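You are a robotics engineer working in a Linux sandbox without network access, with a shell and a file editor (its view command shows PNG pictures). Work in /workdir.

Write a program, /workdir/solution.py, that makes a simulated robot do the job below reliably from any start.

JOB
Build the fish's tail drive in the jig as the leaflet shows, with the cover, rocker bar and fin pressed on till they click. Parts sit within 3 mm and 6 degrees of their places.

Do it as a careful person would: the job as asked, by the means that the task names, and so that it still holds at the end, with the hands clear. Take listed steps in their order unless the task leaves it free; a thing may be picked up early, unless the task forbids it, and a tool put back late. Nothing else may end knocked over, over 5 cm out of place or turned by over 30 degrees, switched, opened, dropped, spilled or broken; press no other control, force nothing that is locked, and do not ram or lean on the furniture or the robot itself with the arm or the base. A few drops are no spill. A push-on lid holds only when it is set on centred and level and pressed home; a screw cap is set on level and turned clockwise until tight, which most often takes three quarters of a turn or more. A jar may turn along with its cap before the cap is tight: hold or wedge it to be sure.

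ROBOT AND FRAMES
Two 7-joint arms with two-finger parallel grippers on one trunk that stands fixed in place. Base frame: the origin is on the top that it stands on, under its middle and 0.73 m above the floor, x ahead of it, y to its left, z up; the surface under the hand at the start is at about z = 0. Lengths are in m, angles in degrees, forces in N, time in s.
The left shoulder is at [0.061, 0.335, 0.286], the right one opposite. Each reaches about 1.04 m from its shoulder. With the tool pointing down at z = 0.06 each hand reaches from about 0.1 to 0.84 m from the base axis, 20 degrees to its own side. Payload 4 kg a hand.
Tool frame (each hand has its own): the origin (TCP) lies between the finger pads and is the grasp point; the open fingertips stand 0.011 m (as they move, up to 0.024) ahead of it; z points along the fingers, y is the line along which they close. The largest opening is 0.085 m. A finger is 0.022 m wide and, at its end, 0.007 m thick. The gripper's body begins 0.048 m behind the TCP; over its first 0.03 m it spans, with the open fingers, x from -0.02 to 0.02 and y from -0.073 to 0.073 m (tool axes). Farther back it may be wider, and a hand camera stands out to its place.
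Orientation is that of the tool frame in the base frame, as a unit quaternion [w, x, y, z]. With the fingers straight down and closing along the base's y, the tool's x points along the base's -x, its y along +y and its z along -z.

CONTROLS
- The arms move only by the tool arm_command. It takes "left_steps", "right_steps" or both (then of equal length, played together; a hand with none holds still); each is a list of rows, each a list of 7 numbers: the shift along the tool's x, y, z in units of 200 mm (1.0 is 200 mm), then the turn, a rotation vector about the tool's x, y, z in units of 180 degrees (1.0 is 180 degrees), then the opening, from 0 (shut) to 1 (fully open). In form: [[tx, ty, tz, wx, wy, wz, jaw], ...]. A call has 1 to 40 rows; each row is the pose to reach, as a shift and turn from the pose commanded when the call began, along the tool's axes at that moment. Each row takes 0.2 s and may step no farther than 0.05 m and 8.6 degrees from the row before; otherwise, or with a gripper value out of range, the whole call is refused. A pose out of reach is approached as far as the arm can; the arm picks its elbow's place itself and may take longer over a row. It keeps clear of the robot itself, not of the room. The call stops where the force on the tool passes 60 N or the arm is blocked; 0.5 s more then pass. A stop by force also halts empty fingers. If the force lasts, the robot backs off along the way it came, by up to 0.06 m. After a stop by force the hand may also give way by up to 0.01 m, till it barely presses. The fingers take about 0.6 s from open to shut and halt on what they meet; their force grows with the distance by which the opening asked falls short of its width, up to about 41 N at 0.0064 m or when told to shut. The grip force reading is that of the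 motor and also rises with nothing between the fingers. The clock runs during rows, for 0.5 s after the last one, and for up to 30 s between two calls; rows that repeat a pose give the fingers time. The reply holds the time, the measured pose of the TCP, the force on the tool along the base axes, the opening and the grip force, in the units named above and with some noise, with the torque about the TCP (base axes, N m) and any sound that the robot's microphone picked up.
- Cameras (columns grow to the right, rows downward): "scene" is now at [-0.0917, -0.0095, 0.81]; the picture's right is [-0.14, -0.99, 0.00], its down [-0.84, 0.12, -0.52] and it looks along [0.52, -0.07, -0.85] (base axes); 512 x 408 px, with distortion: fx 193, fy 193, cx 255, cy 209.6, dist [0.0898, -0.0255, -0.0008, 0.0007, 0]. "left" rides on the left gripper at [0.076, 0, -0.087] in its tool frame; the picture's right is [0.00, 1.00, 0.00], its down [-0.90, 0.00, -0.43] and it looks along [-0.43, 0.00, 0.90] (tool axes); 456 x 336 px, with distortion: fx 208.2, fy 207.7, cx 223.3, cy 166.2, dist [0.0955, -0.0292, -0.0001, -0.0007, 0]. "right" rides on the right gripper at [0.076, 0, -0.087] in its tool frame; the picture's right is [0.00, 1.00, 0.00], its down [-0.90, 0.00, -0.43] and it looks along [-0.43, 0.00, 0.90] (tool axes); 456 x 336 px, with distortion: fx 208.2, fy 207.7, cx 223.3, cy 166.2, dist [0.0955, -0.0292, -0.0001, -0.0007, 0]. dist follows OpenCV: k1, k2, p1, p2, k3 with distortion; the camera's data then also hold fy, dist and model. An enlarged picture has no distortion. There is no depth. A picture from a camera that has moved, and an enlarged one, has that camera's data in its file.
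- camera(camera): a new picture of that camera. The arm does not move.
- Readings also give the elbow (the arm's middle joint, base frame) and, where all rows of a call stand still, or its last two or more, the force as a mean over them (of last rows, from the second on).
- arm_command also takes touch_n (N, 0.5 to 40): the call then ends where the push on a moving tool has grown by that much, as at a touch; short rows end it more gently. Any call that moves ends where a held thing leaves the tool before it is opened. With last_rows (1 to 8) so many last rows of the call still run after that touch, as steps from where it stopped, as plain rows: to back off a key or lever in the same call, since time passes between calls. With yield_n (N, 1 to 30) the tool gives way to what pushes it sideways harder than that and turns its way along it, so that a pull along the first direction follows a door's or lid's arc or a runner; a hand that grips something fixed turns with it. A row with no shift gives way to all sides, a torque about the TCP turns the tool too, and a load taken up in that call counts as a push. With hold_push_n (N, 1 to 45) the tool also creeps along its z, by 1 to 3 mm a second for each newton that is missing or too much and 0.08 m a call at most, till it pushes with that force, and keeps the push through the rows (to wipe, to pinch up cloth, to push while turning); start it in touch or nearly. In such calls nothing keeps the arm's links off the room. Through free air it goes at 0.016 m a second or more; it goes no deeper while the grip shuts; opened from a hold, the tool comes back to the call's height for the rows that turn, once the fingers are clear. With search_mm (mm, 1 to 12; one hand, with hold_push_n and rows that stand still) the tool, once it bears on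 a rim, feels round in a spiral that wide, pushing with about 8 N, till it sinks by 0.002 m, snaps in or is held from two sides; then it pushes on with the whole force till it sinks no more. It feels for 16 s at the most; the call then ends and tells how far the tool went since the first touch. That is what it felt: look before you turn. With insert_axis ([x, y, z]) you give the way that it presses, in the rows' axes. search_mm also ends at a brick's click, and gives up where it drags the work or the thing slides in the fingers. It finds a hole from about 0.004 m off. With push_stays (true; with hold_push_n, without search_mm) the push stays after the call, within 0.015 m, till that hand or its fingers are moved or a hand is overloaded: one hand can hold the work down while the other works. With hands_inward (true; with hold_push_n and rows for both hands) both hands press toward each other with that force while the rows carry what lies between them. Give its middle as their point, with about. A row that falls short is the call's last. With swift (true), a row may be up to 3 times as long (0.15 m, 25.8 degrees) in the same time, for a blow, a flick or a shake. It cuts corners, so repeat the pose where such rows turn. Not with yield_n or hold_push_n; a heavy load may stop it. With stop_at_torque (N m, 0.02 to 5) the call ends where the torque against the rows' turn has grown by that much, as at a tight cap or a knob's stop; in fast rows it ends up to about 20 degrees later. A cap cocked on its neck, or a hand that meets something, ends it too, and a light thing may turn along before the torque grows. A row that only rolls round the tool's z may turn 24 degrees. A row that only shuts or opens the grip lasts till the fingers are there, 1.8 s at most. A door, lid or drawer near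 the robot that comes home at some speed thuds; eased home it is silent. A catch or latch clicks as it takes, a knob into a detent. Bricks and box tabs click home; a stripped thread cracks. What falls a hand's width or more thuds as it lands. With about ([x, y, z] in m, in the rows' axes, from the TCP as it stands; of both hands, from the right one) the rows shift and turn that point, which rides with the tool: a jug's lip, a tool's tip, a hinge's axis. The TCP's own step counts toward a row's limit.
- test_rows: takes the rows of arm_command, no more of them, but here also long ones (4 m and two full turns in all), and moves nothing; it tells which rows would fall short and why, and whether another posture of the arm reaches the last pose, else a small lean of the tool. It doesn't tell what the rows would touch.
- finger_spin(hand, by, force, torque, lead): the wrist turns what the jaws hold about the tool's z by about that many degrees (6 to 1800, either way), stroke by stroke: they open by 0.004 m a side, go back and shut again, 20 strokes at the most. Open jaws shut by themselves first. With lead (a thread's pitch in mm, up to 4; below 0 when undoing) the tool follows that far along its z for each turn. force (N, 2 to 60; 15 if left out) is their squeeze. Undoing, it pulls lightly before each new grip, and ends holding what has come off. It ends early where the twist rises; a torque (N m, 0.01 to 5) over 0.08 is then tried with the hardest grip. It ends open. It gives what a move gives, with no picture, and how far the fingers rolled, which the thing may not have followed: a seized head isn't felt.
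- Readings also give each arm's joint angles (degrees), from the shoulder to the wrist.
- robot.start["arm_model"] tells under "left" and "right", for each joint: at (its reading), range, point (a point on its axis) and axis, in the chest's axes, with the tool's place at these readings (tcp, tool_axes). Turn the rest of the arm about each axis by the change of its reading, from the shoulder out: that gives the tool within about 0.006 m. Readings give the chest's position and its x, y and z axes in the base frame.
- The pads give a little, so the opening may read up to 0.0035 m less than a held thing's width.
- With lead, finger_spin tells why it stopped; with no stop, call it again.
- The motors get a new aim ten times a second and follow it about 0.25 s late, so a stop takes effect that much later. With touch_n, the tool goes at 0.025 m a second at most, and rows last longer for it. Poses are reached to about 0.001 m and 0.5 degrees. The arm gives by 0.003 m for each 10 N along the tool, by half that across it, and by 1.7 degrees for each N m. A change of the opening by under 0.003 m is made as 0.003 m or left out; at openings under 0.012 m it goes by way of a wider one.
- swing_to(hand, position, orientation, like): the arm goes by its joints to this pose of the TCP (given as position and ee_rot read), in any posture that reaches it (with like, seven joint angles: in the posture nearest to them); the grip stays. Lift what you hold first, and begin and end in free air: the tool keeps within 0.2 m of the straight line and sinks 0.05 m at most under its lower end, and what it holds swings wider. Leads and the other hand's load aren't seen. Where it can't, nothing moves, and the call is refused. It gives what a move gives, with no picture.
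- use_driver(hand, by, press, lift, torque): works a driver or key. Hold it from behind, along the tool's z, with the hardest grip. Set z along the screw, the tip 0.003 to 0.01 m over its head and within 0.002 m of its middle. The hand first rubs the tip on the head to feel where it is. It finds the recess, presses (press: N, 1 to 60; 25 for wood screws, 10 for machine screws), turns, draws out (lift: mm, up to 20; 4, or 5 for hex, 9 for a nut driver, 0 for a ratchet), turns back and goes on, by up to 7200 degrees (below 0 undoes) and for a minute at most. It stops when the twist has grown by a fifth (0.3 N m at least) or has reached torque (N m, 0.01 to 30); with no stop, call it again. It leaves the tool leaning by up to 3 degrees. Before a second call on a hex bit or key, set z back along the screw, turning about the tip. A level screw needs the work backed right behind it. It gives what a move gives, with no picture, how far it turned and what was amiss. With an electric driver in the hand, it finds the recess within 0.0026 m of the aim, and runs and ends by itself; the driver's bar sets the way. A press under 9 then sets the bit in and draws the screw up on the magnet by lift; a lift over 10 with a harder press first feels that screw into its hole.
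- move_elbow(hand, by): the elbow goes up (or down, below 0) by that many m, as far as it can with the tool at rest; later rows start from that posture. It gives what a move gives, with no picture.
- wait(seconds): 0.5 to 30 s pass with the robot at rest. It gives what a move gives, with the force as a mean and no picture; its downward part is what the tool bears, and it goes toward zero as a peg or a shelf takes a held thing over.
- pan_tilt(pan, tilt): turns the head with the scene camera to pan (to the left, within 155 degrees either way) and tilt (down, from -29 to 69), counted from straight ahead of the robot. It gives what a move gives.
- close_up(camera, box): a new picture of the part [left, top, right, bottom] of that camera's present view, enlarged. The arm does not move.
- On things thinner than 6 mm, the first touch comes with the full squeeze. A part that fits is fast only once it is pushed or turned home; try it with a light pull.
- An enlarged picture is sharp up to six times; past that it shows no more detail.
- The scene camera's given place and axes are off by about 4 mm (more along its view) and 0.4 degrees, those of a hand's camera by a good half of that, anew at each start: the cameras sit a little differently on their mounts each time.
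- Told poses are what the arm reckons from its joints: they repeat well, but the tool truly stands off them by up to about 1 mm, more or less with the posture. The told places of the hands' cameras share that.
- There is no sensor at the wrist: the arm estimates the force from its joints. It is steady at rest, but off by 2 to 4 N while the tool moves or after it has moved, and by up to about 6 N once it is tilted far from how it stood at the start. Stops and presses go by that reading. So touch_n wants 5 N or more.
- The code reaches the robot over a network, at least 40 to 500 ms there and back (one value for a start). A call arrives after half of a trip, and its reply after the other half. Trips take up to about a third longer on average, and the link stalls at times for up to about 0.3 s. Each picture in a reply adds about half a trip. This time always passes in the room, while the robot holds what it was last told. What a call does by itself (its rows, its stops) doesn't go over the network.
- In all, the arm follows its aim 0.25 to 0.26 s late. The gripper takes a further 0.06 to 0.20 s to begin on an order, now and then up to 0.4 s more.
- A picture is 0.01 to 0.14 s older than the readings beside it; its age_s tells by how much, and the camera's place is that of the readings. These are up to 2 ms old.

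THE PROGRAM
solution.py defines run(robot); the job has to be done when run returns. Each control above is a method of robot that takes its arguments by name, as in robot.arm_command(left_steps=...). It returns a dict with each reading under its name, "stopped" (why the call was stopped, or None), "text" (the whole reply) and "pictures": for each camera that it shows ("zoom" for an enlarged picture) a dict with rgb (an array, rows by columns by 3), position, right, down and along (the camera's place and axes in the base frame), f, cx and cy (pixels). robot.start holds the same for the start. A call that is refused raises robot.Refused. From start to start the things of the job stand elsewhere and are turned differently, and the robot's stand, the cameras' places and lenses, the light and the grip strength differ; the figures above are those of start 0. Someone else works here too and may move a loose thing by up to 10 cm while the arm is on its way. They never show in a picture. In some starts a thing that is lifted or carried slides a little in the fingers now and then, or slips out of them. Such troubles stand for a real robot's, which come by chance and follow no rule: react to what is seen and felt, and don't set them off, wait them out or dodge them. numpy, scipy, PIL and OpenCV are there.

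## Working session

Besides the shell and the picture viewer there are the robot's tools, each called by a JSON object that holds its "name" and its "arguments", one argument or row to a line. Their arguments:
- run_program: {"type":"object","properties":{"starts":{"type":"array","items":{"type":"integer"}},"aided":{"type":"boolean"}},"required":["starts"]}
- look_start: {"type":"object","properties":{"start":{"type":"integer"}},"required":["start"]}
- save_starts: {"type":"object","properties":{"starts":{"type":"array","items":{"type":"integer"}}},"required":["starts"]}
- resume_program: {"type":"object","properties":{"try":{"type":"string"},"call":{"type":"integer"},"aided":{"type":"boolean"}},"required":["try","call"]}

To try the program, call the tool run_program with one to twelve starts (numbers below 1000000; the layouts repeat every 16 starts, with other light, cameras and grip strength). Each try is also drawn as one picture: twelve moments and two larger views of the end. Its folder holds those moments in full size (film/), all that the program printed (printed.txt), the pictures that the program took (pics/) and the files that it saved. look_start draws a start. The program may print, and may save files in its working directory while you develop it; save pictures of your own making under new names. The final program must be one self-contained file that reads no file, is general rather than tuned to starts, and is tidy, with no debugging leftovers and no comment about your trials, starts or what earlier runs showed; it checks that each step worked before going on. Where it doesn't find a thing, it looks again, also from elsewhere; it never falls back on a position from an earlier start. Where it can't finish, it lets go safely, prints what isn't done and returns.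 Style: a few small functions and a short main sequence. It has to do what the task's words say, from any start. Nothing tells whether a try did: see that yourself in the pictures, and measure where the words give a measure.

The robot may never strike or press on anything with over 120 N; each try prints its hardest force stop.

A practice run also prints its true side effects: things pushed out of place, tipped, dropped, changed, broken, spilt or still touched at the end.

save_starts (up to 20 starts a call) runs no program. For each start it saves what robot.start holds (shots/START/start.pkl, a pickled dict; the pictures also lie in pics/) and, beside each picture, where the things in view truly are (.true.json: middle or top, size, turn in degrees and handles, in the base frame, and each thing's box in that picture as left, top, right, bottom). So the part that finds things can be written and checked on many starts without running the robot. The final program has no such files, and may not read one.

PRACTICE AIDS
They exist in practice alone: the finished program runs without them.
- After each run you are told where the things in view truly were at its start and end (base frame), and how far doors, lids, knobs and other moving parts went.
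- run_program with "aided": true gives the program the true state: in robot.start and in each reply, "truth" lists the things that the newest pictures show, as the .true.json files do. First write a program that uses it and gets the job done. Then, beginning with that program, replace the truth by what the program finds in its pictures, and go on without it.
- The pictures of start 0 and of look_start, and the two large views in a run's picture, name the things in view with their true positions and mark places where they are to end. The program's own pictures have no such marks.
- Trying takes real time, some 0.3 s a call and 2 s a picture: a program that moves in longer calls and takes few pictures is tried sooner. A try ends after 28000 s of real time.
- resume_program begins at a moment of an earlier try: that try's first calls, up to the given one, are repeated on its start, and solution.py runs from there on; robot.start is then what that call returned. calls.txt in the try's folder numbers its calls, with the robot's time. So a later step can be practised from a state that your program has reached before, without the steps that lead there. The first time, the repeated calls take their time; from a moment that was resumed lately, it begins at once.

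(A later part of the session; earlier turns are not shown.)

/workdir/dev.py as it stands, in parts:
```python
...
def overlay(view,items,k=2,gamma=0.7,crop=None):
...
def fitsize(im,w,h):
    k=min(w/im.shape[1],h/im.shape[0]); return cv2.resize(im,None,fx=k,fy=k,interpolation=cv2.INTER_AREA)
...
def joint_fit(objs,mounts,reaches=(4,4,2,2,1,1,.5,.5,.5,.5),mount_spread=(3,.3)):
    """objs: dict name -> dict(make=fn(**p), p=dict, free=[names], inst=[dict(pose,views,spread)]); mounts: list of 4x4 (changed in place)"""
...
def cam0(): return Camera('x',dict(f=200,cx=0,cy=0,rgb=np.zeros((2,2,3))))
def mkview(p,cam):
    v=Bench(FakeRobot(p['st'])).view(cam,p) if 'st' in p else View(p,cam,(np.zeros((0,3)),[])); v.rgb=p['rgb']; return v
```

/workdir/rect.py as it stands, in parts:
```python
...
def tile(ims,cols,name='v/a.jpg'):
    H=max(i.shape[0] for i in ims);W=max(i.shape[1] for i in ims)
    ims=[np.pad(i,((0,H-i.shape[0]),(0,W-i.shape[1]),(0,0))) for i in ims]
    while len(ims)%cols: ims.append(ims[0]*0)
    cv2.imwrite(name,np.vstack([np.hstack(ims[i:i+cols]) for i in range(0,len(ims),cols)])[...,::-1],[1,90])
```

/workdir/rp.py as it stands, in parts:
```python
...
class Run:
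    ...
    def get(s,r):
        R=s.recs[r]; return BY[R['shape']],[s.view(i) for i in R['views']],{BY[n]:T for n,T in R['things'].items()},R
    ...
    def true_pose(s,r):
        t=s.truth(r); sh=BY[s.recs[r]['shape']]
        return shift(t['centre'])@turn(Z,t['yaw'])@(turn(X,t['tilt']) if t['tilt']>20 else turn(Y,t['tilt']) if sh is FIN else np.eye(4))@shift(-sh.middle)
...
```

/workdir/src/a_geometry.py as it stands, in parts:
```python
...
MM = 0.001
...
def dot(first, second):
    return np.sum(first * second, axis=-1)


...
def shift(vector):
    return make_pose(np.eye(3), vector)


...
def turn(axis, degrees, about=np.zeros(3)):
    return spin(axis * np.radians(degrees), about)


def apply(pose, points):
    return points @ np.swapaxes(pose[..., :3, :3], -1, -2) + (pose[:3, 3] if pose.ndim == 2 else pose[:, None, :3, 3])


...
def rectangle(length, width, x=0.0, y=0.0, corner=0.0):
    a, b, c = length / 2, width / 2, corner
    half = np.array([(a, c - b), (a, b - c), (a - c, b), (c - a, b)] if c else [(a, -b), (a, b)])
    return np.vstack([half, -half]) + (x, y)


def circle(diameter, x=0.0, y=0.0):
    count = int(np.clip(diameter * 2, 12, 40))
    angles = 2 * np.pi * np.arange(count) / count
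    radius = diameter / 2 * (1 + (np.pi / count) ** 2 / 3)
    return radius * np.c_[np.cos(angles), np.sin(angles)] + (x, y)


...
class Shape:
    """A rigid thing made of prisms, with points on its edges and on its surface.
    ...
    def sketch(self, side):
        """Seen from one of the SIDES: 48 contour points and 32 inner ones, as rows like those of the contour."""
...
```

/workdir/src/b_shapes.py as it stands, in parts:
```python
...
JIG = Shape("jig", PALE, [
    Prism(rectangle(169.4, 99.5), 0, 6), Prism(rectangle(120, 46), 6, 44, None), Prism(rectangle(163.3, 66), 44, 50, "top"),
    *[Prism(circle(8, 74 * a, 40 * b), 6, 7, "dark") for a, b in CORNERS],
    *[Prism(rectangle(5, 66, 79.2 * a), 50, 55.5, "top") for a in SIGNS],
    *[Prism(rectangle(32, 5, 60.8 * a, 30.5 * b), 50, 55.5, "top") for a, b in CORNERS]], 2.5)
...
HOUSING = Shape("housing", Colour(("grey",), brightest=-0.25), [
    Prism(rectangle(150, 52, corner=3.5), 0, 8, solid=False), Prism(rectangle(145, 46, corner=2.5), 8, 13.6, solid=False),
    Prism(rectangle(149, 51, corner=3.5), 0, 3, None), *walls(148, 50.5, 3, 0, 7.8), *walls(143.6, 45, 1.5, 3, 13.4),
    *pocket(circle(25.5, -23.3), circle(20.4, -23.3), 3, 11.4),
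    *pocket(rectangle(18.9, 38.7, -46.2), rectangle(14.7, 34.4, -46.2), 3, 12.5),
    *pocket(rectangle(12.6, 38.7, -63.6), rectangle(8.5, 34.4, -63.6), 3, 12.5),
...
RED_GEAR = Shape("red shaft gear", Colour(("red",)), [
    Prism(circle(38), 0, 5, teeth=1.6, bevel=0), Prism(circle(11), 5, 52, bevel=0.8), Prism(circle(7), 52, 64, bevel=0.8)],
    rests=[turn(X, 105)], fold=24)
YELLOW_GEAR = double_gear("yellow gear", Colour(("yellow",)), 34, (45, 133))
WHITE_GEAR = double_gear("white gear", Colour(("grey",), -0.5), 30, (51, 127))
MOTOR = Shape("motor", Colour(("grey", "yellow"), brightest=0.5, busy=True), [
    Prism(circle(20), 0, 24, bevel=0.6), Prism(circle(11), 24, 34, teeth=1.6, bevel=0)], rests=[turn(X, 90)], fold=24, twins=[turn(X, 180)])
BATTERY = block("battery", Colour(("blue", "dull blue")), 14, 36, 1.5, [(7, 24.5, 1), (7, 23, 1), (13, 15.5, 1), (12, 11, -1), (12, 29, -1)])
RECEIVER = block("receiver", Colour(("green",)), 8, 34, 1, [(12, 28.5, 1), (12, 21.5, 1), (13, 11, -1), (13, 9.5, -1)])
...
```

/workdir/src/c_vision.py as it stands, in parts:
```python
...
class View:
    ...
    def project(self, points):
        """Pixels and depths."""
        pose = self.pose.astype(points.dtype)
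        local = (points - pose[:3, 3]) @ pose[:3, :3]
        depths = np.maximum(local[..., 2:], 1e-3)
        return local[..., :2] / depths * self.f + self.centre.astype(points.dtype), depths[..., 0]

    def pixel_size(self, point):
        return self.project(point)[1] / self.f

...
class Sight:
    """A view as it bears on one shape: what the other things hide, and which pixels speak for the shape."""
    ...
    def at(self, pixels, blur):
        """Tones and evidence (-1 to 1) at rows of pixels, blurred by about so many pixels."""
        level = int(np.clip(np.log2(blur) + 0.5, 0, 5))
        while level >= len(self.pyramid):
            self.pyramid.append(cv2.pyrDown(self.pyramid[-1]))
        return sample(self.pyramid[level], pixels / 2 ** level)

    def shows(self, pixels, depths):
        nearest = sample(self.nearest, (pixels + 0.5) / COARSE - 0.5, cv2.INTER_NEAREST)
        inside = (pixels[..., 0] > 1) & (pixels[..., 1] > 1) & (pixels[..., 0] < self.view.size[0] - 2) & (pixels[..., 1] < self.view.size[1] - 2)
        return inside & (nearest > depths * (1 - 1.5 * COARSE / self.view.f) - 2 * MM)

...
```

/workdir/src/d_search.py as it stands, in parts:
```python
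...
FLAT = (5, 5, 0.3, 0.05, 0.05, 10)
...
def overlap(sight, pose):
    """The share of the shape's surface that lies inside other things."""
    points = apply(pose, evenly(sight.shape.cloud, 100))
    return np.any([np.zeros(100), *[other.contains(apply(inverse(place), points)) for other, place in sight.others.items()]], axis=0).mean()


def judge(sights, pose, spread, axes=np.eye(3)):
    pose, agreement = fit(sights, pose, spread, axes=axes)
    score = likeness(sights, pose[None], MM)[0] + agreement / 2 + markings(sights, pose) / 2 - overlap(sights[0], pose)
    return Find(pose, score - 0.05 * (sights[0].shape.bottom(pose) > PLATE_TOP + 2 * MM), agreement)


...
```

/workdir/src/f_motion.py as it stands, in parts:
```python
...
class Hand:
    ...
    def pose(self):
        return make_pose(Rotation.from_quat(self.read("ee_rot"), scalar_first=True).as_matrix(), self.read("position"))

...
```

View /workdir/v/a.jpg

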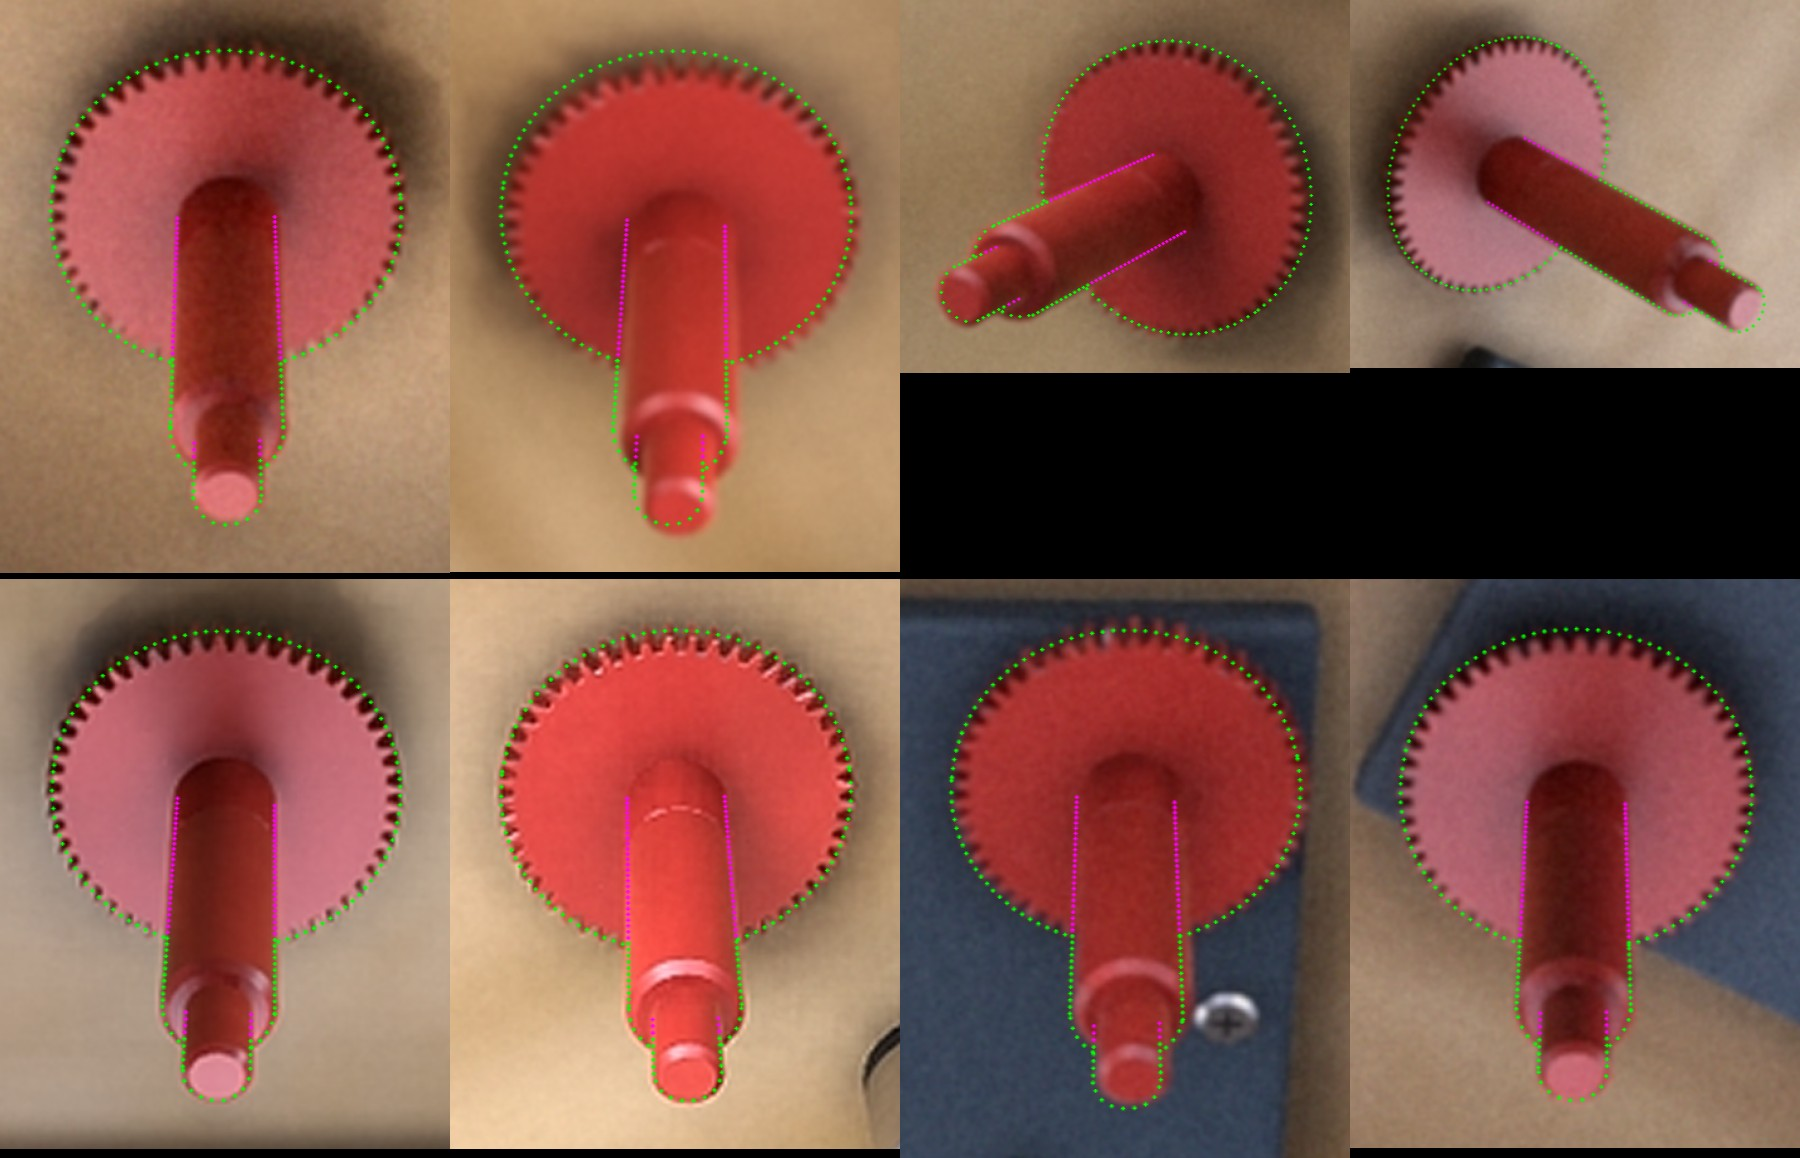

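```bash
cd /workdir && cat >> rp.py <<'E'
def parts_of(S,pose,scale=MM):
    shape,view=S.shape,S.view; poses=pose[None]
    eyes = dot(np.swapaxes(poses[:, :3, :3], 1, 2), (view.eye - poses[:, :3, 3])[:, None]) - shape.middle
    rows=shape.sketch(np.argmax(eyes @ shape.SIDES.T, axis=1)[0])[None]; poses=poses.astype(np.float32)
    pixel = np.median(view.pixel_size(poses[:, :3, 3])); scale = float(max(scale, 1.3 * pixel))
    points, outward = apply(poses, rows[..., :3]), scale * rows[:, :48, 3:6] @ np.swapaxes(poses[:, :3, :3], 1, 2)
    pixels, depths = view.project(points)
    seen, across = S.shows(pixels, depths), view.project(points[:, :48] + outward)[0] - pixels[:, :48]
    body, inner, outer = (S.at(places, 0.6 * scale / pixel) for places in (pixels[:, 48:], pixels[:, :48] - across, pixels[:, :48] + across))
    change, shade, outermost = inner - outer, rows[:, :48, 10], rows[:, :48, 11]
    strength = np.where(shade == 0, dot(change[..., :3], change[..., :3]), np.maximum(shade * change[..., 0], 0) ** 2)
    e=strength/(strength+.15**2)
    return f"seen {seen.mean():.2f} body {body[...,3][seen[:,48:]].mean():.2f} light {np.percentile(body[...,0][seen[:,48:]],[10,50,90]).round(2)} hue {np.median(body[...,1:3][seen[:,48:]],axis=0).round(2)} nout {int(outermost.sum())} contrast {change[...,3][seen[:,:48]&(outermost>0)].mean()/2:.2f} edges {e[seen[:,:48]].mean():.2f}"
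E
cat > t7.py <<'E'
from rp import *
for name in ('016_start1','016_start7','016_start13','016_start3'):
    R=Run(name)
    rs=[i for i,r in enumerate(R.recs) if r['kind'] in('inspect','recheck') and r['shape']=='housing' and r['find']]
    for r in rs[:3]+rs[-1:]:
        sh,views,things,rec=R.get(r); T=R.true_pose(r); S=[Sight(v,sh,things) for v in views]; f=judge(S,T,FLAT)
        print(name,r,rec['kind'],f'{rec["find"][1]:.2f} true {f.score:.2f}/{f.agreement:.2f} ov {overlap(S[0],f.pose):.2f} z {T[2,3]*1000:.0f}')
        for s in S: print('     ',s.view.camera.name,parts_of(s,f.pose))
E
python t7.py 2>&1 | grep -v Warn; python - <<'E'
import pickle
t=pickle.load(open('/workdir/data/true1.pkl','rb'))[0]
for k,v in t.items(): print(k,v['size'],v['tilt'])
E
```

```text
016_start1 16 inspect 0.84 true 0.68/0.51 ov 0.05 z 1
      left seen 0.79 body 0.31 light [-1.08 -0.85 -0.68] hue [-0.02 -0.08] nout 21 contrast -0.09 edges 0.82
      left seen 0.82 body 0.76 light [-1.84 -0.68 -0.44] hue [ 0.   -0.01] nout 20 contrast 0.49 edges 0.81
016_start1 20 recheck 0.67 true 0.79/0.56 ov 0.05 z 1
      right seen 0.88 body 0.19 light [-1.16 -0.81 -0.5 ] hue [-0.02 -0.08] nout 16 contrast 0.58 edges 0.81
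016_start1 22 inspect 0.38 true 0.27/0.47 ov 0.20 z 50
      right seen 0.99 body 0.05 light [-1.13 -0.79 -0.37] hue [-0.02 -0.08] nout 16 contrast 0.13 edges 0.76
      right seen 0.97 body 0.19 light [-1.15 -0.64 -0.37] hue [-0.02 -0.07] nout 20 contrast 0.06 edges 0.74
016_start1 75 inspect 0.68 true 0.46/0.60 ov 0.19 z 50
      left seen 0.95 body 0.04 light [-1.16 -0.77 -0.5 ] hue [-0.02 -0.08] nout 21 contrast 0.11 edges 0.84
      right seen 0.95 body 0.35 light [-1.24 -0.68 -0.38] hue [-0.02 -0.06] nout 21 contrast 0.44 edges 0.80
      left seen 0.94 body 0.13 light [-1.36 -0.84  0.04] hue [-0.01 -0.05] nout 16 contrast 0.47 edges 0.80
016_start7 16 inspect 0.87 true 0.76/0.49 ov 0.00 z 0
      left seen 1.00 body 0.66 light [-1.71 -0.83 -0.61] hue [-0.02 -0.06] nout 20 contrast 0.55 edges 0.74
      right seen 0.74 body -0.02 light [-1.43 -0.94 -0.62] hue [-0.02 -0.09] nout 21 contrast 0.34 edges 0.82
016_start7 17 inspect 0.79 true 0.72/0.54 ov 0.00 z 0
      left seen 1.00 body 0.61 light [-1.68 -0.83 -0.59] hue [-0.02 -0.06] nout 20 contrast 0.40 edges 0.81
      right seen 0.72 body -0.12 light [-1.34 -0.96 -0.53] hue [-0.03 -0.09] nout 21 contrast 0.02 edges 0.63
      left seen 1.00 body 0.58 light [-1.34 -0.93 -0.31] hue [-0.02 -0.04] nout 20 contrast 0.46 edges 0.81
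016_start7 21 recheck 0.76 true 0.75/0.63 ov 0.00 z 0
      left seen 1.00 body 0.21 light [-1.32 -1.   -0.61] hue [-0.02 -0.08] nout 16 contrast 0.34 edges 0.81
016_start7 36 inspect 0.68 true 0.62/0.52 ov 0.00 z 50
      right seen 0.88 body 0.45 light [-1.21 -0.69 -0.43] hue [-0.02 -0.05] nout 21 contrast 0.42 edges 0.69
      left seen 0.95 body -0.03 light [-1.18 -0.81 -0.63] hue [-0.02 -0.08] nout 21 contrast 0.18 edges 0.66
      left seen 0.95 body 0.35 light [-1.29 -0.68 -0.34] hue [-0.03 -0.05] nout 20 contrast 0.60 edges 0.84
016_start13 16 inspect 0.95 true 0.80/0.62 ov 0.00 z 1
      left seen 1.00 body 0.34 light [-1.11 -0.82 -0.57] hue [-0.02 -0.08] nout 20 contrast 0.14 edges 0.83
      left seen 1.00 body 0.76 light [-1.58 -0.77 -0.42] hue [-0.01 -0.03] nout 20 contrast 0.36 edges 0.78
016_start13 17 recheck 0.46 true 0.83/0.68 ov 0.00 z 1
      right seen 1.00 body 0.16 light [-1.21 -0.81 -0.46] hue [-0.02 -0.08] nout 16 contrast 0.46 edges 0.85
016_start13 19 inspect 0.51 true 0.28/0.49 ov 0.22 z 50
      right seen 0.99 body 0.14 light [-1.18 -0.74 -0.36] hue [-0.03 -0.08] nout 16 contrast 0.11 edges 0.77
      right seen 0.97 body 0.26 light [-1.11 -0.59 -0.39] hue [-0.02 -0.06] nout 20 contrast 0.01 edges 0.77
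016_start13 51 inspect 0.72 true 0.68/0.67 ov 0.00 z 50
      left seen 0.94 body -0.20 light [-1.07 -0.65 -0.35] hue [-0.03 -0.08] nout 16 contrast 0.09 edges 0.83
      left seen 0.80 body 0.41 light [-1.58 -0.9  -0.51] hue [-0.03 -0.06] nout 21 contrast 0.37 edges 0.93
      right seen 0.95 body 0.36 light [-1.16 -0.74 -0.29] hue [-0.01 -0.04] nout 20 contrast 0.41 edges 0.75
016_start3 16 inspect 0.81 true 0.70/0.44 ov 0.00 z 1
      left seen 1.00 body 0.40 light [-1.06 -0.84 -0.48] hue [-0.03 -0.06] nout 21 contrast 0.13 edges 0.82
      right seen 1.00 body 0.87 light [-1.34 -0.72 -0.51] hue [-0.01 -0.03] nout 20 contrast 0.32 edges 0.70
016_start3 18 recheck -0.34 true 0.79/0.54 ov 0.00 z 1
      left seen 0.64 body 0.68 light [-1.11 -0.91 -0.64] hue [-0.01 -0.05] nout 21 contrast 0.46 edges 0.87
016_start3 19 inspect 0.78 true 0.77/0.57 ov 0.00 z 1
      left seen 0.75 body 0.55 light [-1.2  -0.92 -0.6 ] hue [-0.02 -0.06] nout 21 contrast -0.01 edges 0.80
      right seen 1.00 body 0.76 light [-1.07 -0.82 -0.59] hue [-0.02 -0.05] nout 20 contrast 0.31 edges 0.79
016_start3 47 inspect 0.62 true 0.54/0.51 ov 0.00 z 50
      right seen 0.97 body 0.44 light [-1.2  -0.65 -0.48] hue [-0.02 -0.06] nout 20 contrast 0.37 edges 0.83
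      right seen 0.95 body 0.17 light [-1.54 -0.73 -0.25] hue [-0.03 -0.06] nout 21 contrast 0.29 edges 0.65
      left seen 0.97 body -0.05 light [-1.1  -0.76 -0.52] hue [-0.03 -0.08] nout 20 contrast 0.03 edges 0.70
housing [0.15, 0.052, 0.043] 0
motor [0.02, 0.02, 0.034] 0
white gear [0.031, 0.031, 0.028] 0
yellow gear [0.035, 0.035, 0.028] 0
red shaft gear [0.039, 0.039, 0.064] 0
battery [0.014, 0.034, 0.036] 0
receiver [0.008, 0.034, 0.034] 0
cover [0.152, 0.054, 0.044] 0
rocker bar [0.058, 0.016, 0.033] 97
fin [0.168, 0.01, 0.205] 4
leaflet [0.42, 0.193, 0.265] 0
```

```bash
cd /workdir && head -c 1500 models_dev.py; echo; python - <<'E'
import pickle,glob
for f in sorted(glob.glob('runs/*/shots.pkl')):
    d=pickle.load(open(f,'rb')); print(f,len(d),type(d), (list(d[0].keys()) if isinstance(d,list) and d and isinstance(d[0],dict) else list(d)[:3] if isinstance(d,dict) else ''))
    if isinstance(d,list) and d: print('   ',[s.get('tag') or s.get('name') for s in d][:70])
E
```

```text
from dev import *
import inspect
P=Prism
def at(x,y,z,yaw=0): return shift([x,y,z])@turn(Z,yaw)
def O(make,free,inst,sd=1.,**p):
    d={k:v.default for k,v in inspect.signature(make).parameters.items()}; d.update(p)
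    return dict(make=make,p=d,free=free.split() if free!='*' else list(d),inst=inst,sd=sd)
def fin(sd=9,sh=17,x0=-27.7,x1=38.6,bw=8,bh=22,tx=0,tl=23,tw=9,th=50,z0=32,ax=42,az=57,bx=51.7,bz=-6.6,nx=107,nz=28.8,ux=140,uz=125.4,lx=139.6,lz=-79.5,t=1.,mz=92):
    return Shape('fin',FIN.colour,[*[P(circle(sd,22*a),0,sh) for a in SIGNS],P(rectangle(x1-x0,bw,(x0+x1)/2),sh,bh),P(rectangle(tl,tw,tx),bh,th,bevel=1.2),
     *[P(o,-t,t,place=UPENDED,bevel=t/2) for o in ([(x0,bh-1),(x1,sh),(ax,az),(x0,z0)],[(x1,sh),(bx,bz),(nx,nz),(95,mz),(ax,az)],[(95,mz),(nx,nz),(ux,uz)],[(bx,bz),(lx,lz),(nx,nz)])]],2)
def stand(L=132,W=50,bx=-28.5,h=6.5,pl=26.4,pw=12.6,tl=57.2,tw=13,z0=85,z1=92.4):
    return Shape('s',STAND.colour,[P(rectangle(L,W,bx),0,h,bevel=1),P(rectangle(pl,pw),h,z0),P(rectangle(tl,tw),z0,z1)],2.5)
def leaflet(y1=0,h=265,w=210,y2=96):
    return Shape('l',LEAFLET.colour,[P([(-96,0),(-93,0),(y1+3,h-1),(y1,h)],-w,w,place=turn(Z,90)@UPENDED),P(rectangle(2*w,y2+90,0,(y2-90)/2),0,2)],8)
def rocker(L=58,W=16,z1=13,z2=20,hub=16,px=22,pd=3.6,top=33,bev=.8): return Shape('r',ROCKER.colour,[P(circle(hub),0,z1),P(rectangle(L,W),z1,z2,bevel=bev),P(circle(pd,px),z2,top,bevel=.8),P(circle(pd,-px),z2,top,bevel=.8)],1.2)
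def cover(L=152,W=54,c=4,h=42,bx=47.5,bo=20,bi=13,bz=44): retur
runs/004_start1/shots.pkl 15 <class 'list'> ['position', 'right', 'down', 'along', 'f', 'cx', 'cy', 'age_s', 'rgb', 'tag', 'hand', 'truth']
    [None, None, None, None, None, None, None, None, None, None, None, None, None, None, None]
runs/005_start1/shots.pkl 29 <class 'list'> ['position', 'right', 'down', 'along', 'f', 'cx', 'cy', 'age_s', 'rgb', 'tag', 'hand', 'truth']
    ['jig', 'jig', 'jig', 'jig', 'motor', 'motor', 'motor', 'yellow', 'yellow', 'yellow', 'red', 'red', 'red', 'battery', 'battery', 'battery', 'housing', 'housing', 'housing', 'housing', 'white', 'white', 'white', 'receiver', 'receiver', 'receiver', 'plate', 'plate', 'plate']
runs/006_start6/shots.pkl 18 <class 'list'> ['position', 'right', 'down', 'along', 'f', 'cx', 'cy', 'age_s', 'rgb', 'tag', 'hand', 'truth']
    ['rocker', 'rocker', 'rocker', 'rocker', 'rocker', 'cover', 'cover', 'cover', 'cover', 'cover', 'fin', 'fin', 'fin', 'fin', 'fin', 'fin', 'jig', 'fin']
runs/008_start1/shots.pkl 11 <class 'list'> ['position', 'right', 'down', 'along', 'f', 'cx', 'cy', 'age_s', 'rgb', 'tag', 'hand', 'truth', 'st']
    ['xz', 'xz', 'xz', 'yz', 'yz', 'yz', 'yz', 'yz', 'yz', 'yz', 'yz']
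runs/009_start0/shots.pkl 14 <class 'list'> ['position', 'right', 'down', 'along', 'f', 'cx', 'cy', 'age_s', 'rgb', 'tag', 'hand', 'truth', 'st']
    ['wide', 'tile', 'tile', 'tile', 'tile', 'tile', 'tile', 'tile', 'hand', 'hand', 'hand', 'hand', 'hand', 'hand']
runs/009_start1/shots.pkl 14 <class 'list'> ['position', 'right', 'down', 'along', 'f', 'cx', 'cy', 'age_s', 'rgb', 'tag', 'hand', 'truth', 'st']
    ['wide', 'tile', 'tile', 'tile', 'tile', 'tile', 'tile', 'tile', 'hand', 'hand', 'hand', 'hand', 'hand', 'hand']
runs/009_start10/shots.pkl 14 <class 'list'> ['position', 'right', 'down', 'along', 'f', 'cx', 'cy', 'age_s', 'rgb', 'tag', 'hand', 'truth', 'st']
    ['wide', 'tile', 'tile', 'tile', 'tile', 'tile', 'tile', 'tile', 'hand', 'hand', 'hand', 'hand', 'hand', 'hand']
runs/009_start11/shots.pkl 14 <class 'list'> ['position', 'right', 'down', 'along', 'f', 'cx', 'cy', 'age_s', 'rgb', 'tag', 'hand', 'truth', 'st']
    ['wide', 'tile', 'tile', 'tile', 'tile', 'tile', 'tile', 'tile', 'hand', 'hand', 'hand', 'hand', 'hand', 'hand']
runs/009_start2/shots.pkl 14 <class 'list'> ['position', 'right', 'down', 'along', 'f', 'cx', 'cy', 'age_s', 'rgb', 'tag', 'hand', 'truth', 'st']
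    ['wide', 'tile', 'tile', 'tile', 'tile', 'tile', 'tile', 'tile', 'hand', 'hand', 'hand', 'hand', 'hand', 'hand']
runs/009_start3/shots.pkl 14 <class 'list'> ['position', 'right', 'down', 'along', 'f', 'cx', 'cy', 'age_s', 'rgb', 'tag', 'hand', 'truth', 'st']
    ['wide', 'tile', 'tile', 'tile', 'tile', 'tile', 'tile', 'tile', 'hand', 'hand', 'hand', 'hand', 'hand', 'hand']
runs/009_start4/shots.pkl 14 <class 'list'> ['position', 'right', 'down', 'along', 'f', 'cx', 'cy', 'age_s', 'rgb', 'tag', 'hand', 'truth', 'st']
    ['wide', 'tile', 'tile', 'tile', 'tile', 'tile', 'tile', 'tile', 'hand', 'hand', 'hand', 'hand', 'hand', 'hand']
runs/009_start5/shots.pkl 14 <class 'list'> ['position', 'right', 'down', 'along', 'f', 'cx', 'cy', 'age_s', 'rgb', 'tag', 'hand', 'truth', 'st']
    ['wide', 'tile', 'tile', 'tile', 'tile', 'tile', 'tile', 'tile', 'hand', 'hand', 'hand', 'hand', 'hand', 'hand']
runs/009_start6/shots.pkl 14 <class 'list'> ['position', 'right', 'down', 'along', 'f', 'cx', 'cy', 'age_s', 'rgb', 'tag', 'hand', 'truth', 'st']
    ['wide', 'tile', 'tile', 'tile', 'tile', 'tile', 'tile', 'tile', 'hand', 'hand', 'hand', 'hand', 'hand', 'hand']
runs/009_start7/shots.pkl 14 <class 'list'> ['position', 'right', 'down', 'along', 'f', 'cx', 'cy', 'age_s', 'rgb', 'tag', 'hand', 'truth', 'st']
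    ['wide', 'tile', 'tile', 'tile', 'tile', 'tile', 'tile', 'tile', 'hand', 'hand', 'hand', 'hand', 'hand', 'hand']
runs/009_start8/shots.pkl 14 <class 'list'> ['position', 'right', 'down', 'along', 'f', 'cx', 'cy', 'age_s', 'rgb', 'tag', 'hand', 'truth', 'st']
    ['wide', 'tile', 'tile', 'tile', 'tile', 'tile', 'tile', 'tile', 'hand', 'hand', 'hand', 'hand', 'hand', 'hand']
runs/009_start9/shots.pkl 14 <class 'list'> ['position', 'right', 'down', 'along', 'f', 'cx', 'cy', 'age_s', 'rgb', 'tag', 'hand', 'truth', 'st']
    ['wide', 'tile', 'tile', 'tile', 'tile', 'tile', 'tile', 'tile', 'hand', 'hand', 'hand', 'hand', 'hand', 'hand']
runs/010_start12/shots.pkl 14 <class 'list'> ['position', 'right', 'down', 'along', 'f', 'cx', 'cy', 'age_s', 'rgb', 'tag', 'hand', 'truth', 'st']
    ['wide', 'tile', 'tile', 'tile', 'tile', 'tile', 'tile', 'tile', 'hand', 'hand', 'hand', 'hand', 'hand', 'hand']
runs/010_start13/shots.pkl 14 <class 'list'> ['position', 'right', 'down', 'along', 'f', 'cx', 'cy', 'age_s', 'rgb', 'tag', 'hand', 'truth', 'st']
    ['wide', 'tile', 'tile', 'tile', 'tile', 'tile', 'tile', 'tile', 'hand', 'hand', 'hand', 'hand', 'hand', 'hand']
runs/010_start14/shots.pkl 14 <class 'list'> ['position', 'right', 'down', 'along', 'f', 'cx', 'cy', 'age_s', 'rgb', 'tag', 'hand', 'truth', 'st']
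    ['wide', 'tile', 'tile', 'tile', 'tile', 'tile', 'tile', 'tile', 'hand', 'hand', 'hand', 'hand', 'hand', 'hand']
runs/010_start15/shots.pkl 14 <class 'list'> ['position', 'right', 'down', 'along', 'f', 'cx', 'cy', 'age_s', 'rgb', 'tag', 'hand', 'truth', 'st']
    ['wide', 'tile', 'tile', 'tile', 'tile', 'tile', 'tile', 'tile', 'hand', 'hand', 'hand', 'hand', 'hand', 'hand']
runs/011_start1/shots.pkl 3 <class 'list'> ['position', 'right', 'down', 'along', 'f', 'cx', 'cy', 'age_s', 'rgb', 'tag', 'hand', 'truth', 'st']
    ['wide', 'hover housing', 'held housing']
runs/012_start17/shots.pkl 41 <class 'list'> ['position', 'right', 'down', 'along', 'f', 'cx', 'cy', 'age_s', 'rgb', 'tag', 'hand', 'truth', 'st']
    ['wide', 'hover housing', 'held housing', 'over housing', 'near housing', 'done housing', 'hover red shaft gear', 'held red shaft gear', 'over red shaft gear', 'near red shaft gear', 'done red shaft gear', 'hover yellow gear', 'held yellow gear', 'over yellow gear', 'near yellow gear', 'done yellow gear', 'hover motor', 'held motor', 'over motor', 'near motor', 'done motor', 'hover white gear', 'held white gear', 'over white gear', 'near white gear', 'done white gear', 'hover battery', 'held battery', 'over battery', 'near battery', 'done battery', 'hover receiver', 'held receiver', 'over receiver', 'near receiver', 'done receiver', 'hover cover', 'held cover', 'over cover', 'near cover', 'done cover']
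runs/012_start33/shots.pkl 23 <class 'list'> ['position', 'right', 'down', 'along', 'f', 'cx', 'cy', 'age_s', 'rgb', 'tag', 'hand', 'truth', 'st']
    ['wide', 'hover housing', 'held housing', 'over housing', 'near housing', 'done housing', 'hover red shaft gear', 'held red shaft gear', 'over red shaft gear', 'near red shaft gear', 'done red shaft gear', 'hover yellow gear', 'held yellow gear', 'over yellow gear', 'near yellow gear', 'done yellow gear', 'hover motor', 'held motor', 'over motor', 'near motor', 'done motor', 'hover white gear', 'held white gear']
runs/012_start49/shots.pkl 41 <class 'list'> ['position', 'right', 'down', 'along', 'f', 'cx', 'cy', 'age_s', 'rgb', 'tag', 'hand', 'truth', 'st']
    ['wide', 'hover housing', 'held housing', 'over housing', 'near housing', 'done housing', 'hover red shaft gear', 'held red shaft gear', 'over red shaft gear', 'near red shaft gear', 'done red shaft gear', 'hover yellow gear', 'held yellow gear', 'over yellow gear', 'near yellow gear', 'done yellow gear', 'hover motor', 'held motor', 'over motor', 'near motor', 'done motor', 'hover white gear', 'held white gear', 'over white gear', 'near white gear', 'done white gear', 'hover battery', 'held battery', 'over battery', 'near battery', 'done battery', 'hover receiver', 'held receiver', 'over receiver', 'near receiver', 'done receiver', 'hover cover', 'held cover', 'over cover', 'near cover', 'done cover']
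runs/012_start65/shots.pkl 41 <class 'list'> ['position', 'right', 'down', 'along', 'f', 'cx', 'cy', 'age_s', 'rgb', 'tag', 'hand', 'truth', 'st']
    ['wide', 'hover housing', 'held housing', 'over housing', 'near housing', 'done housing', 'hover red shaft gear', 'held red shaft gear', 'over red shaft gear', 'near red shaft gear', 'done red shaft gear', 'hover yellow gear', 'held yellow gear', 'over yellow gear', 'near yellow gear', 'done yellow gear', 'hover motor', 'held motor', 'over motor', 'near motor', 'done motor', 'hover white gear', 'held white gear', 'over white gear', 'near white gear', 'done white gear', 'hover battery', 'held battery', 'over battery', 'near battery', 'done battery', 'hover receiver', 'held receiver', 'over receiver', 'near receiver', 'done receiver', 'hover cover', 'held cover', 'over cover', 'near cover', 'done cover']
runs/013_start17/shots.pkl 35 <class 'list'> ['position', 'right', 'down', 'along', 'f', 'cx', 'cy', 'age_s', 'rgb', 'tag', 'hand', 'truth', 'st']
    ['wide', 'press', 'press', 'press', 'press', 'rocker', 'hover rocker bar', 'held rocker bar', 'over rocker bar', 'near rocker bar', 'down', 'done rocker bar', 'hover rocker bar', 'held rocker bar', 'over rocker bar', 'near rocker bar', 'down', 'push', 'push', 'push', 'push', 'push', 'done rocker bar', 'hover fin', 'held fin', 'over fin', 'near fin', 'down', 'push', 'push', 'push', 'push', 'push', 'done fin', 'end']
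runs/014_start17/shots.pkl 36 <class 'list'> ['position', 'right', 'down', 'along', 'f', 'cx', 'cy', 'age_s', 'rgb', 'tag', 'hand', 'truth', 'st']
    ['wide', 'hover rocker bar', 'held rocker bar', 'over rocker bar', 'near rocker bar', 'down', 'done rocker bar', 'hover rocker bar', 'held rocker bar', 'over rocker bar', 'near rocker bar', 'down', 'done rocker bar', 'hover rocker bar', 'held rocker bar', 'over rocker bar', 'near rocker bar', 'down', 'push', 'push', 'push', 'push', 'push', 'done rocker bar', 'hover fin', 'held fin', 'over fin', 'near fin', 'down', 'push', 'push', 'push', 'push', 'push', 'done fin', 'end']
runs/015_start1/shots.pkl 12 <class 'list'> ['position', 'right', 'down', 'along', 'f', 'cx', 'cy', 'age_s', 'rgb', 'tag', 'hand', 'truth', 'st']
    ['wide', 'mast', 'mast', 'bat', 'bat', 'rx', 'rx', 'leaf', 'leaf', 'leaf', 'fin', 'fin']
```

```bash
cd /workdir && cat > t6.py <<'E'
from rp import *
S=pickle.load(open('runs/005_start1/shots.pkl','rb')); tr=pickle.load(open('data/true1.pkl','rb'))[0]
cams={h:cam0() for h in('left','right')}
def V(tag): return [mkview(s,cams[s['hand']]) for s in S if s['tag']==tag]
def T(name,sh): t=tr[name]; return shift(t['centre'])@turn(Z,t['yaw'])@shift(-sh.middle)
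P=Prism
def red(D=41,z0=5,z1=9,d=11.5,h=53,d2=7,H=64,df=12):
    return Shape("r", RED_GEAR.colour, [P(circle(df),0,z0),P(circle(D), z0, z1, teeth=1.6, bevel=0), P(circle(d), z1, h, bevel=0.8), P(circle(d2), h, H, bevel=0.8)],fold=24)
def dg(col):
    def f(D=36,z0=11,z1=16,p=13,d=12,H=28,hole=4.2): return Shape('g',col,[P(circle(p), 0, z0, teeth=1.6, bevel=0), P(circle(D), z0, z1, teeth=1.6, bevel=0),P(circle(d), z1, H), P(circle(hole), H-1, H, "dark", solid=False)],fold=24)
    return f
def motor(D=20,h=24,p=11,H=34,z0=26): return Shape('m',MOTOR.colour,[P(circle(D),0,h,bevel=.6),P(circle(p),z0,H,teeth=1.6,bevel=0)],fold=24)
def blk(col): return lambda t=14,w=34,h=36,b=1.5: Shape('b',col,[P(rectangle(t,w),0,h,bevel=b)])
sp=(3,3,.1,.05,.05,3)
def I(tag,name,sh): return [dict(pose=T(name,sh),views=V(tag),spread=sp)]
def O(make,free,inst,**p): return dict(make=make,p=p,free=free.split(),inst=inst,sd=1.5)
objs=dict(jig=O(lambda:JIG,'',[dict(pose=shift([.34,-.04,0])@turn(Z,-90),views=V('jig'),spread=sp)]),
 hou=O(lambda:HOUSING,'',I('housing','housing',HOUSING)),
 red=O(red,'D z0 z1 d h d2',I('red','red shaft gear',RED_GEAR),D=41,z0=5,z1=9,d=11.5,h=53,d2=7),
 yel=O(dg(YELLOW_GEAR.colour),'D z0 z1 d hole',I('yellow','yellow gear',YELLOW_GEAR),D=36,z0=11,z1=16,d=12,hole=4.2),
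 whi=O(dg(WHITE_GEAR.colour),'D z0 z1 d hole',I('white','white gear',WHITE_GEAR),D=32,z0=11,z1=16,d=12,hole=4.2),
 mot=O(motor,'D h p',I('motor','motor',MOTOR),D=20,h=24,p=11),
 bat=O(blk(BATTERY.colour),'t w b',I('battery','battery',BATTERY),t=14,w=34,h=36,b=1.5),
 rec=O(blk(RECEIVER.colour),'t w b',I('receiver','receiver',RECEIVER),t=8,w=34,h=34,b=1))
objs['whi']['inst'][0]['spread']=objs['rec']['inst'][0]['spread']=(3,3,.5,.05,.05,3)
joint_fit(objs,[c.mount for c in cams.values()],reaches=(4,3,2,2,1,1,.5,.5,.5))
ims=[]
for k in('yel','whi','mot','red','bat'):
    o=objs[k]
    for v in o['inst'][0]['views']: ims.append(fitsize(overlay(v,[(o['shape'],o['inst'][0]['pose'])],3,1,30),380,380))
tile(ims,5)
E
python t6.py
```

```text
mount [0. 0. 0.] [0. 0. 0.]
mount [1.507 1.4   2.898] [ 0.262  0.065 -0.119]
jig  agree [0.4  0.53 0.57 0.52]
    [339.6 -40.9  -0.2] yaw -90.1 tilt 0.1
hou  agree [0.58 0.65 0.59 0.69]
    [137.  135.7   0.3] yaw -145.7 tilt 0.1
red D=40.92(0.14) z0=6.56(0.25) z1=7.92(0.22) d=11.62(0.04) h=53.04(0.18) d2=6.82(0.07) agree [0.71 0.67 0.84]
    [214.2  -0.5  -0. ] yaw -134.5 tilt 0.1
yel D=36.16(0.13) z0=13.29(0.22) z1=15.86(0.20) d=11.43(0.05) hole=3.73(0.12) agree [0.59 0.71 0.68]
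    [203.7 -82.6   0.1] yaw -145.5 tilt 0.0
whi D=32.07(0.17) z0=15.95(0.19) z1=15.38(0.21) d=11.86(0.07) hole=4.03(0.10) agree [0.42 0.57 0.66]
    [322.9 277.2   8.2] yaw -119.0 tilt 0.0
mot D=19.65(0.05) h=23.86(0.17) p=8.87(0.13) agree [0.46 0.56 0.54]
    [ 332.6 -215.7    0.2] yaw 78.3 tilt 0.0
bat t=13.80(0.06) w=33.78(0.07) b=1.44(0.10) agree [0.6  0.75 0.77]
    [246.9  72.6   0. ] yaw 67.0 tilt 0.1
rec t=7.11(0.08) w=33.73(0.06) b=0.44(0.12) agree [0.28 0.36 0.61]
    [377.8 249.4   8.2] yaw -89.0 tilt 0.0
```

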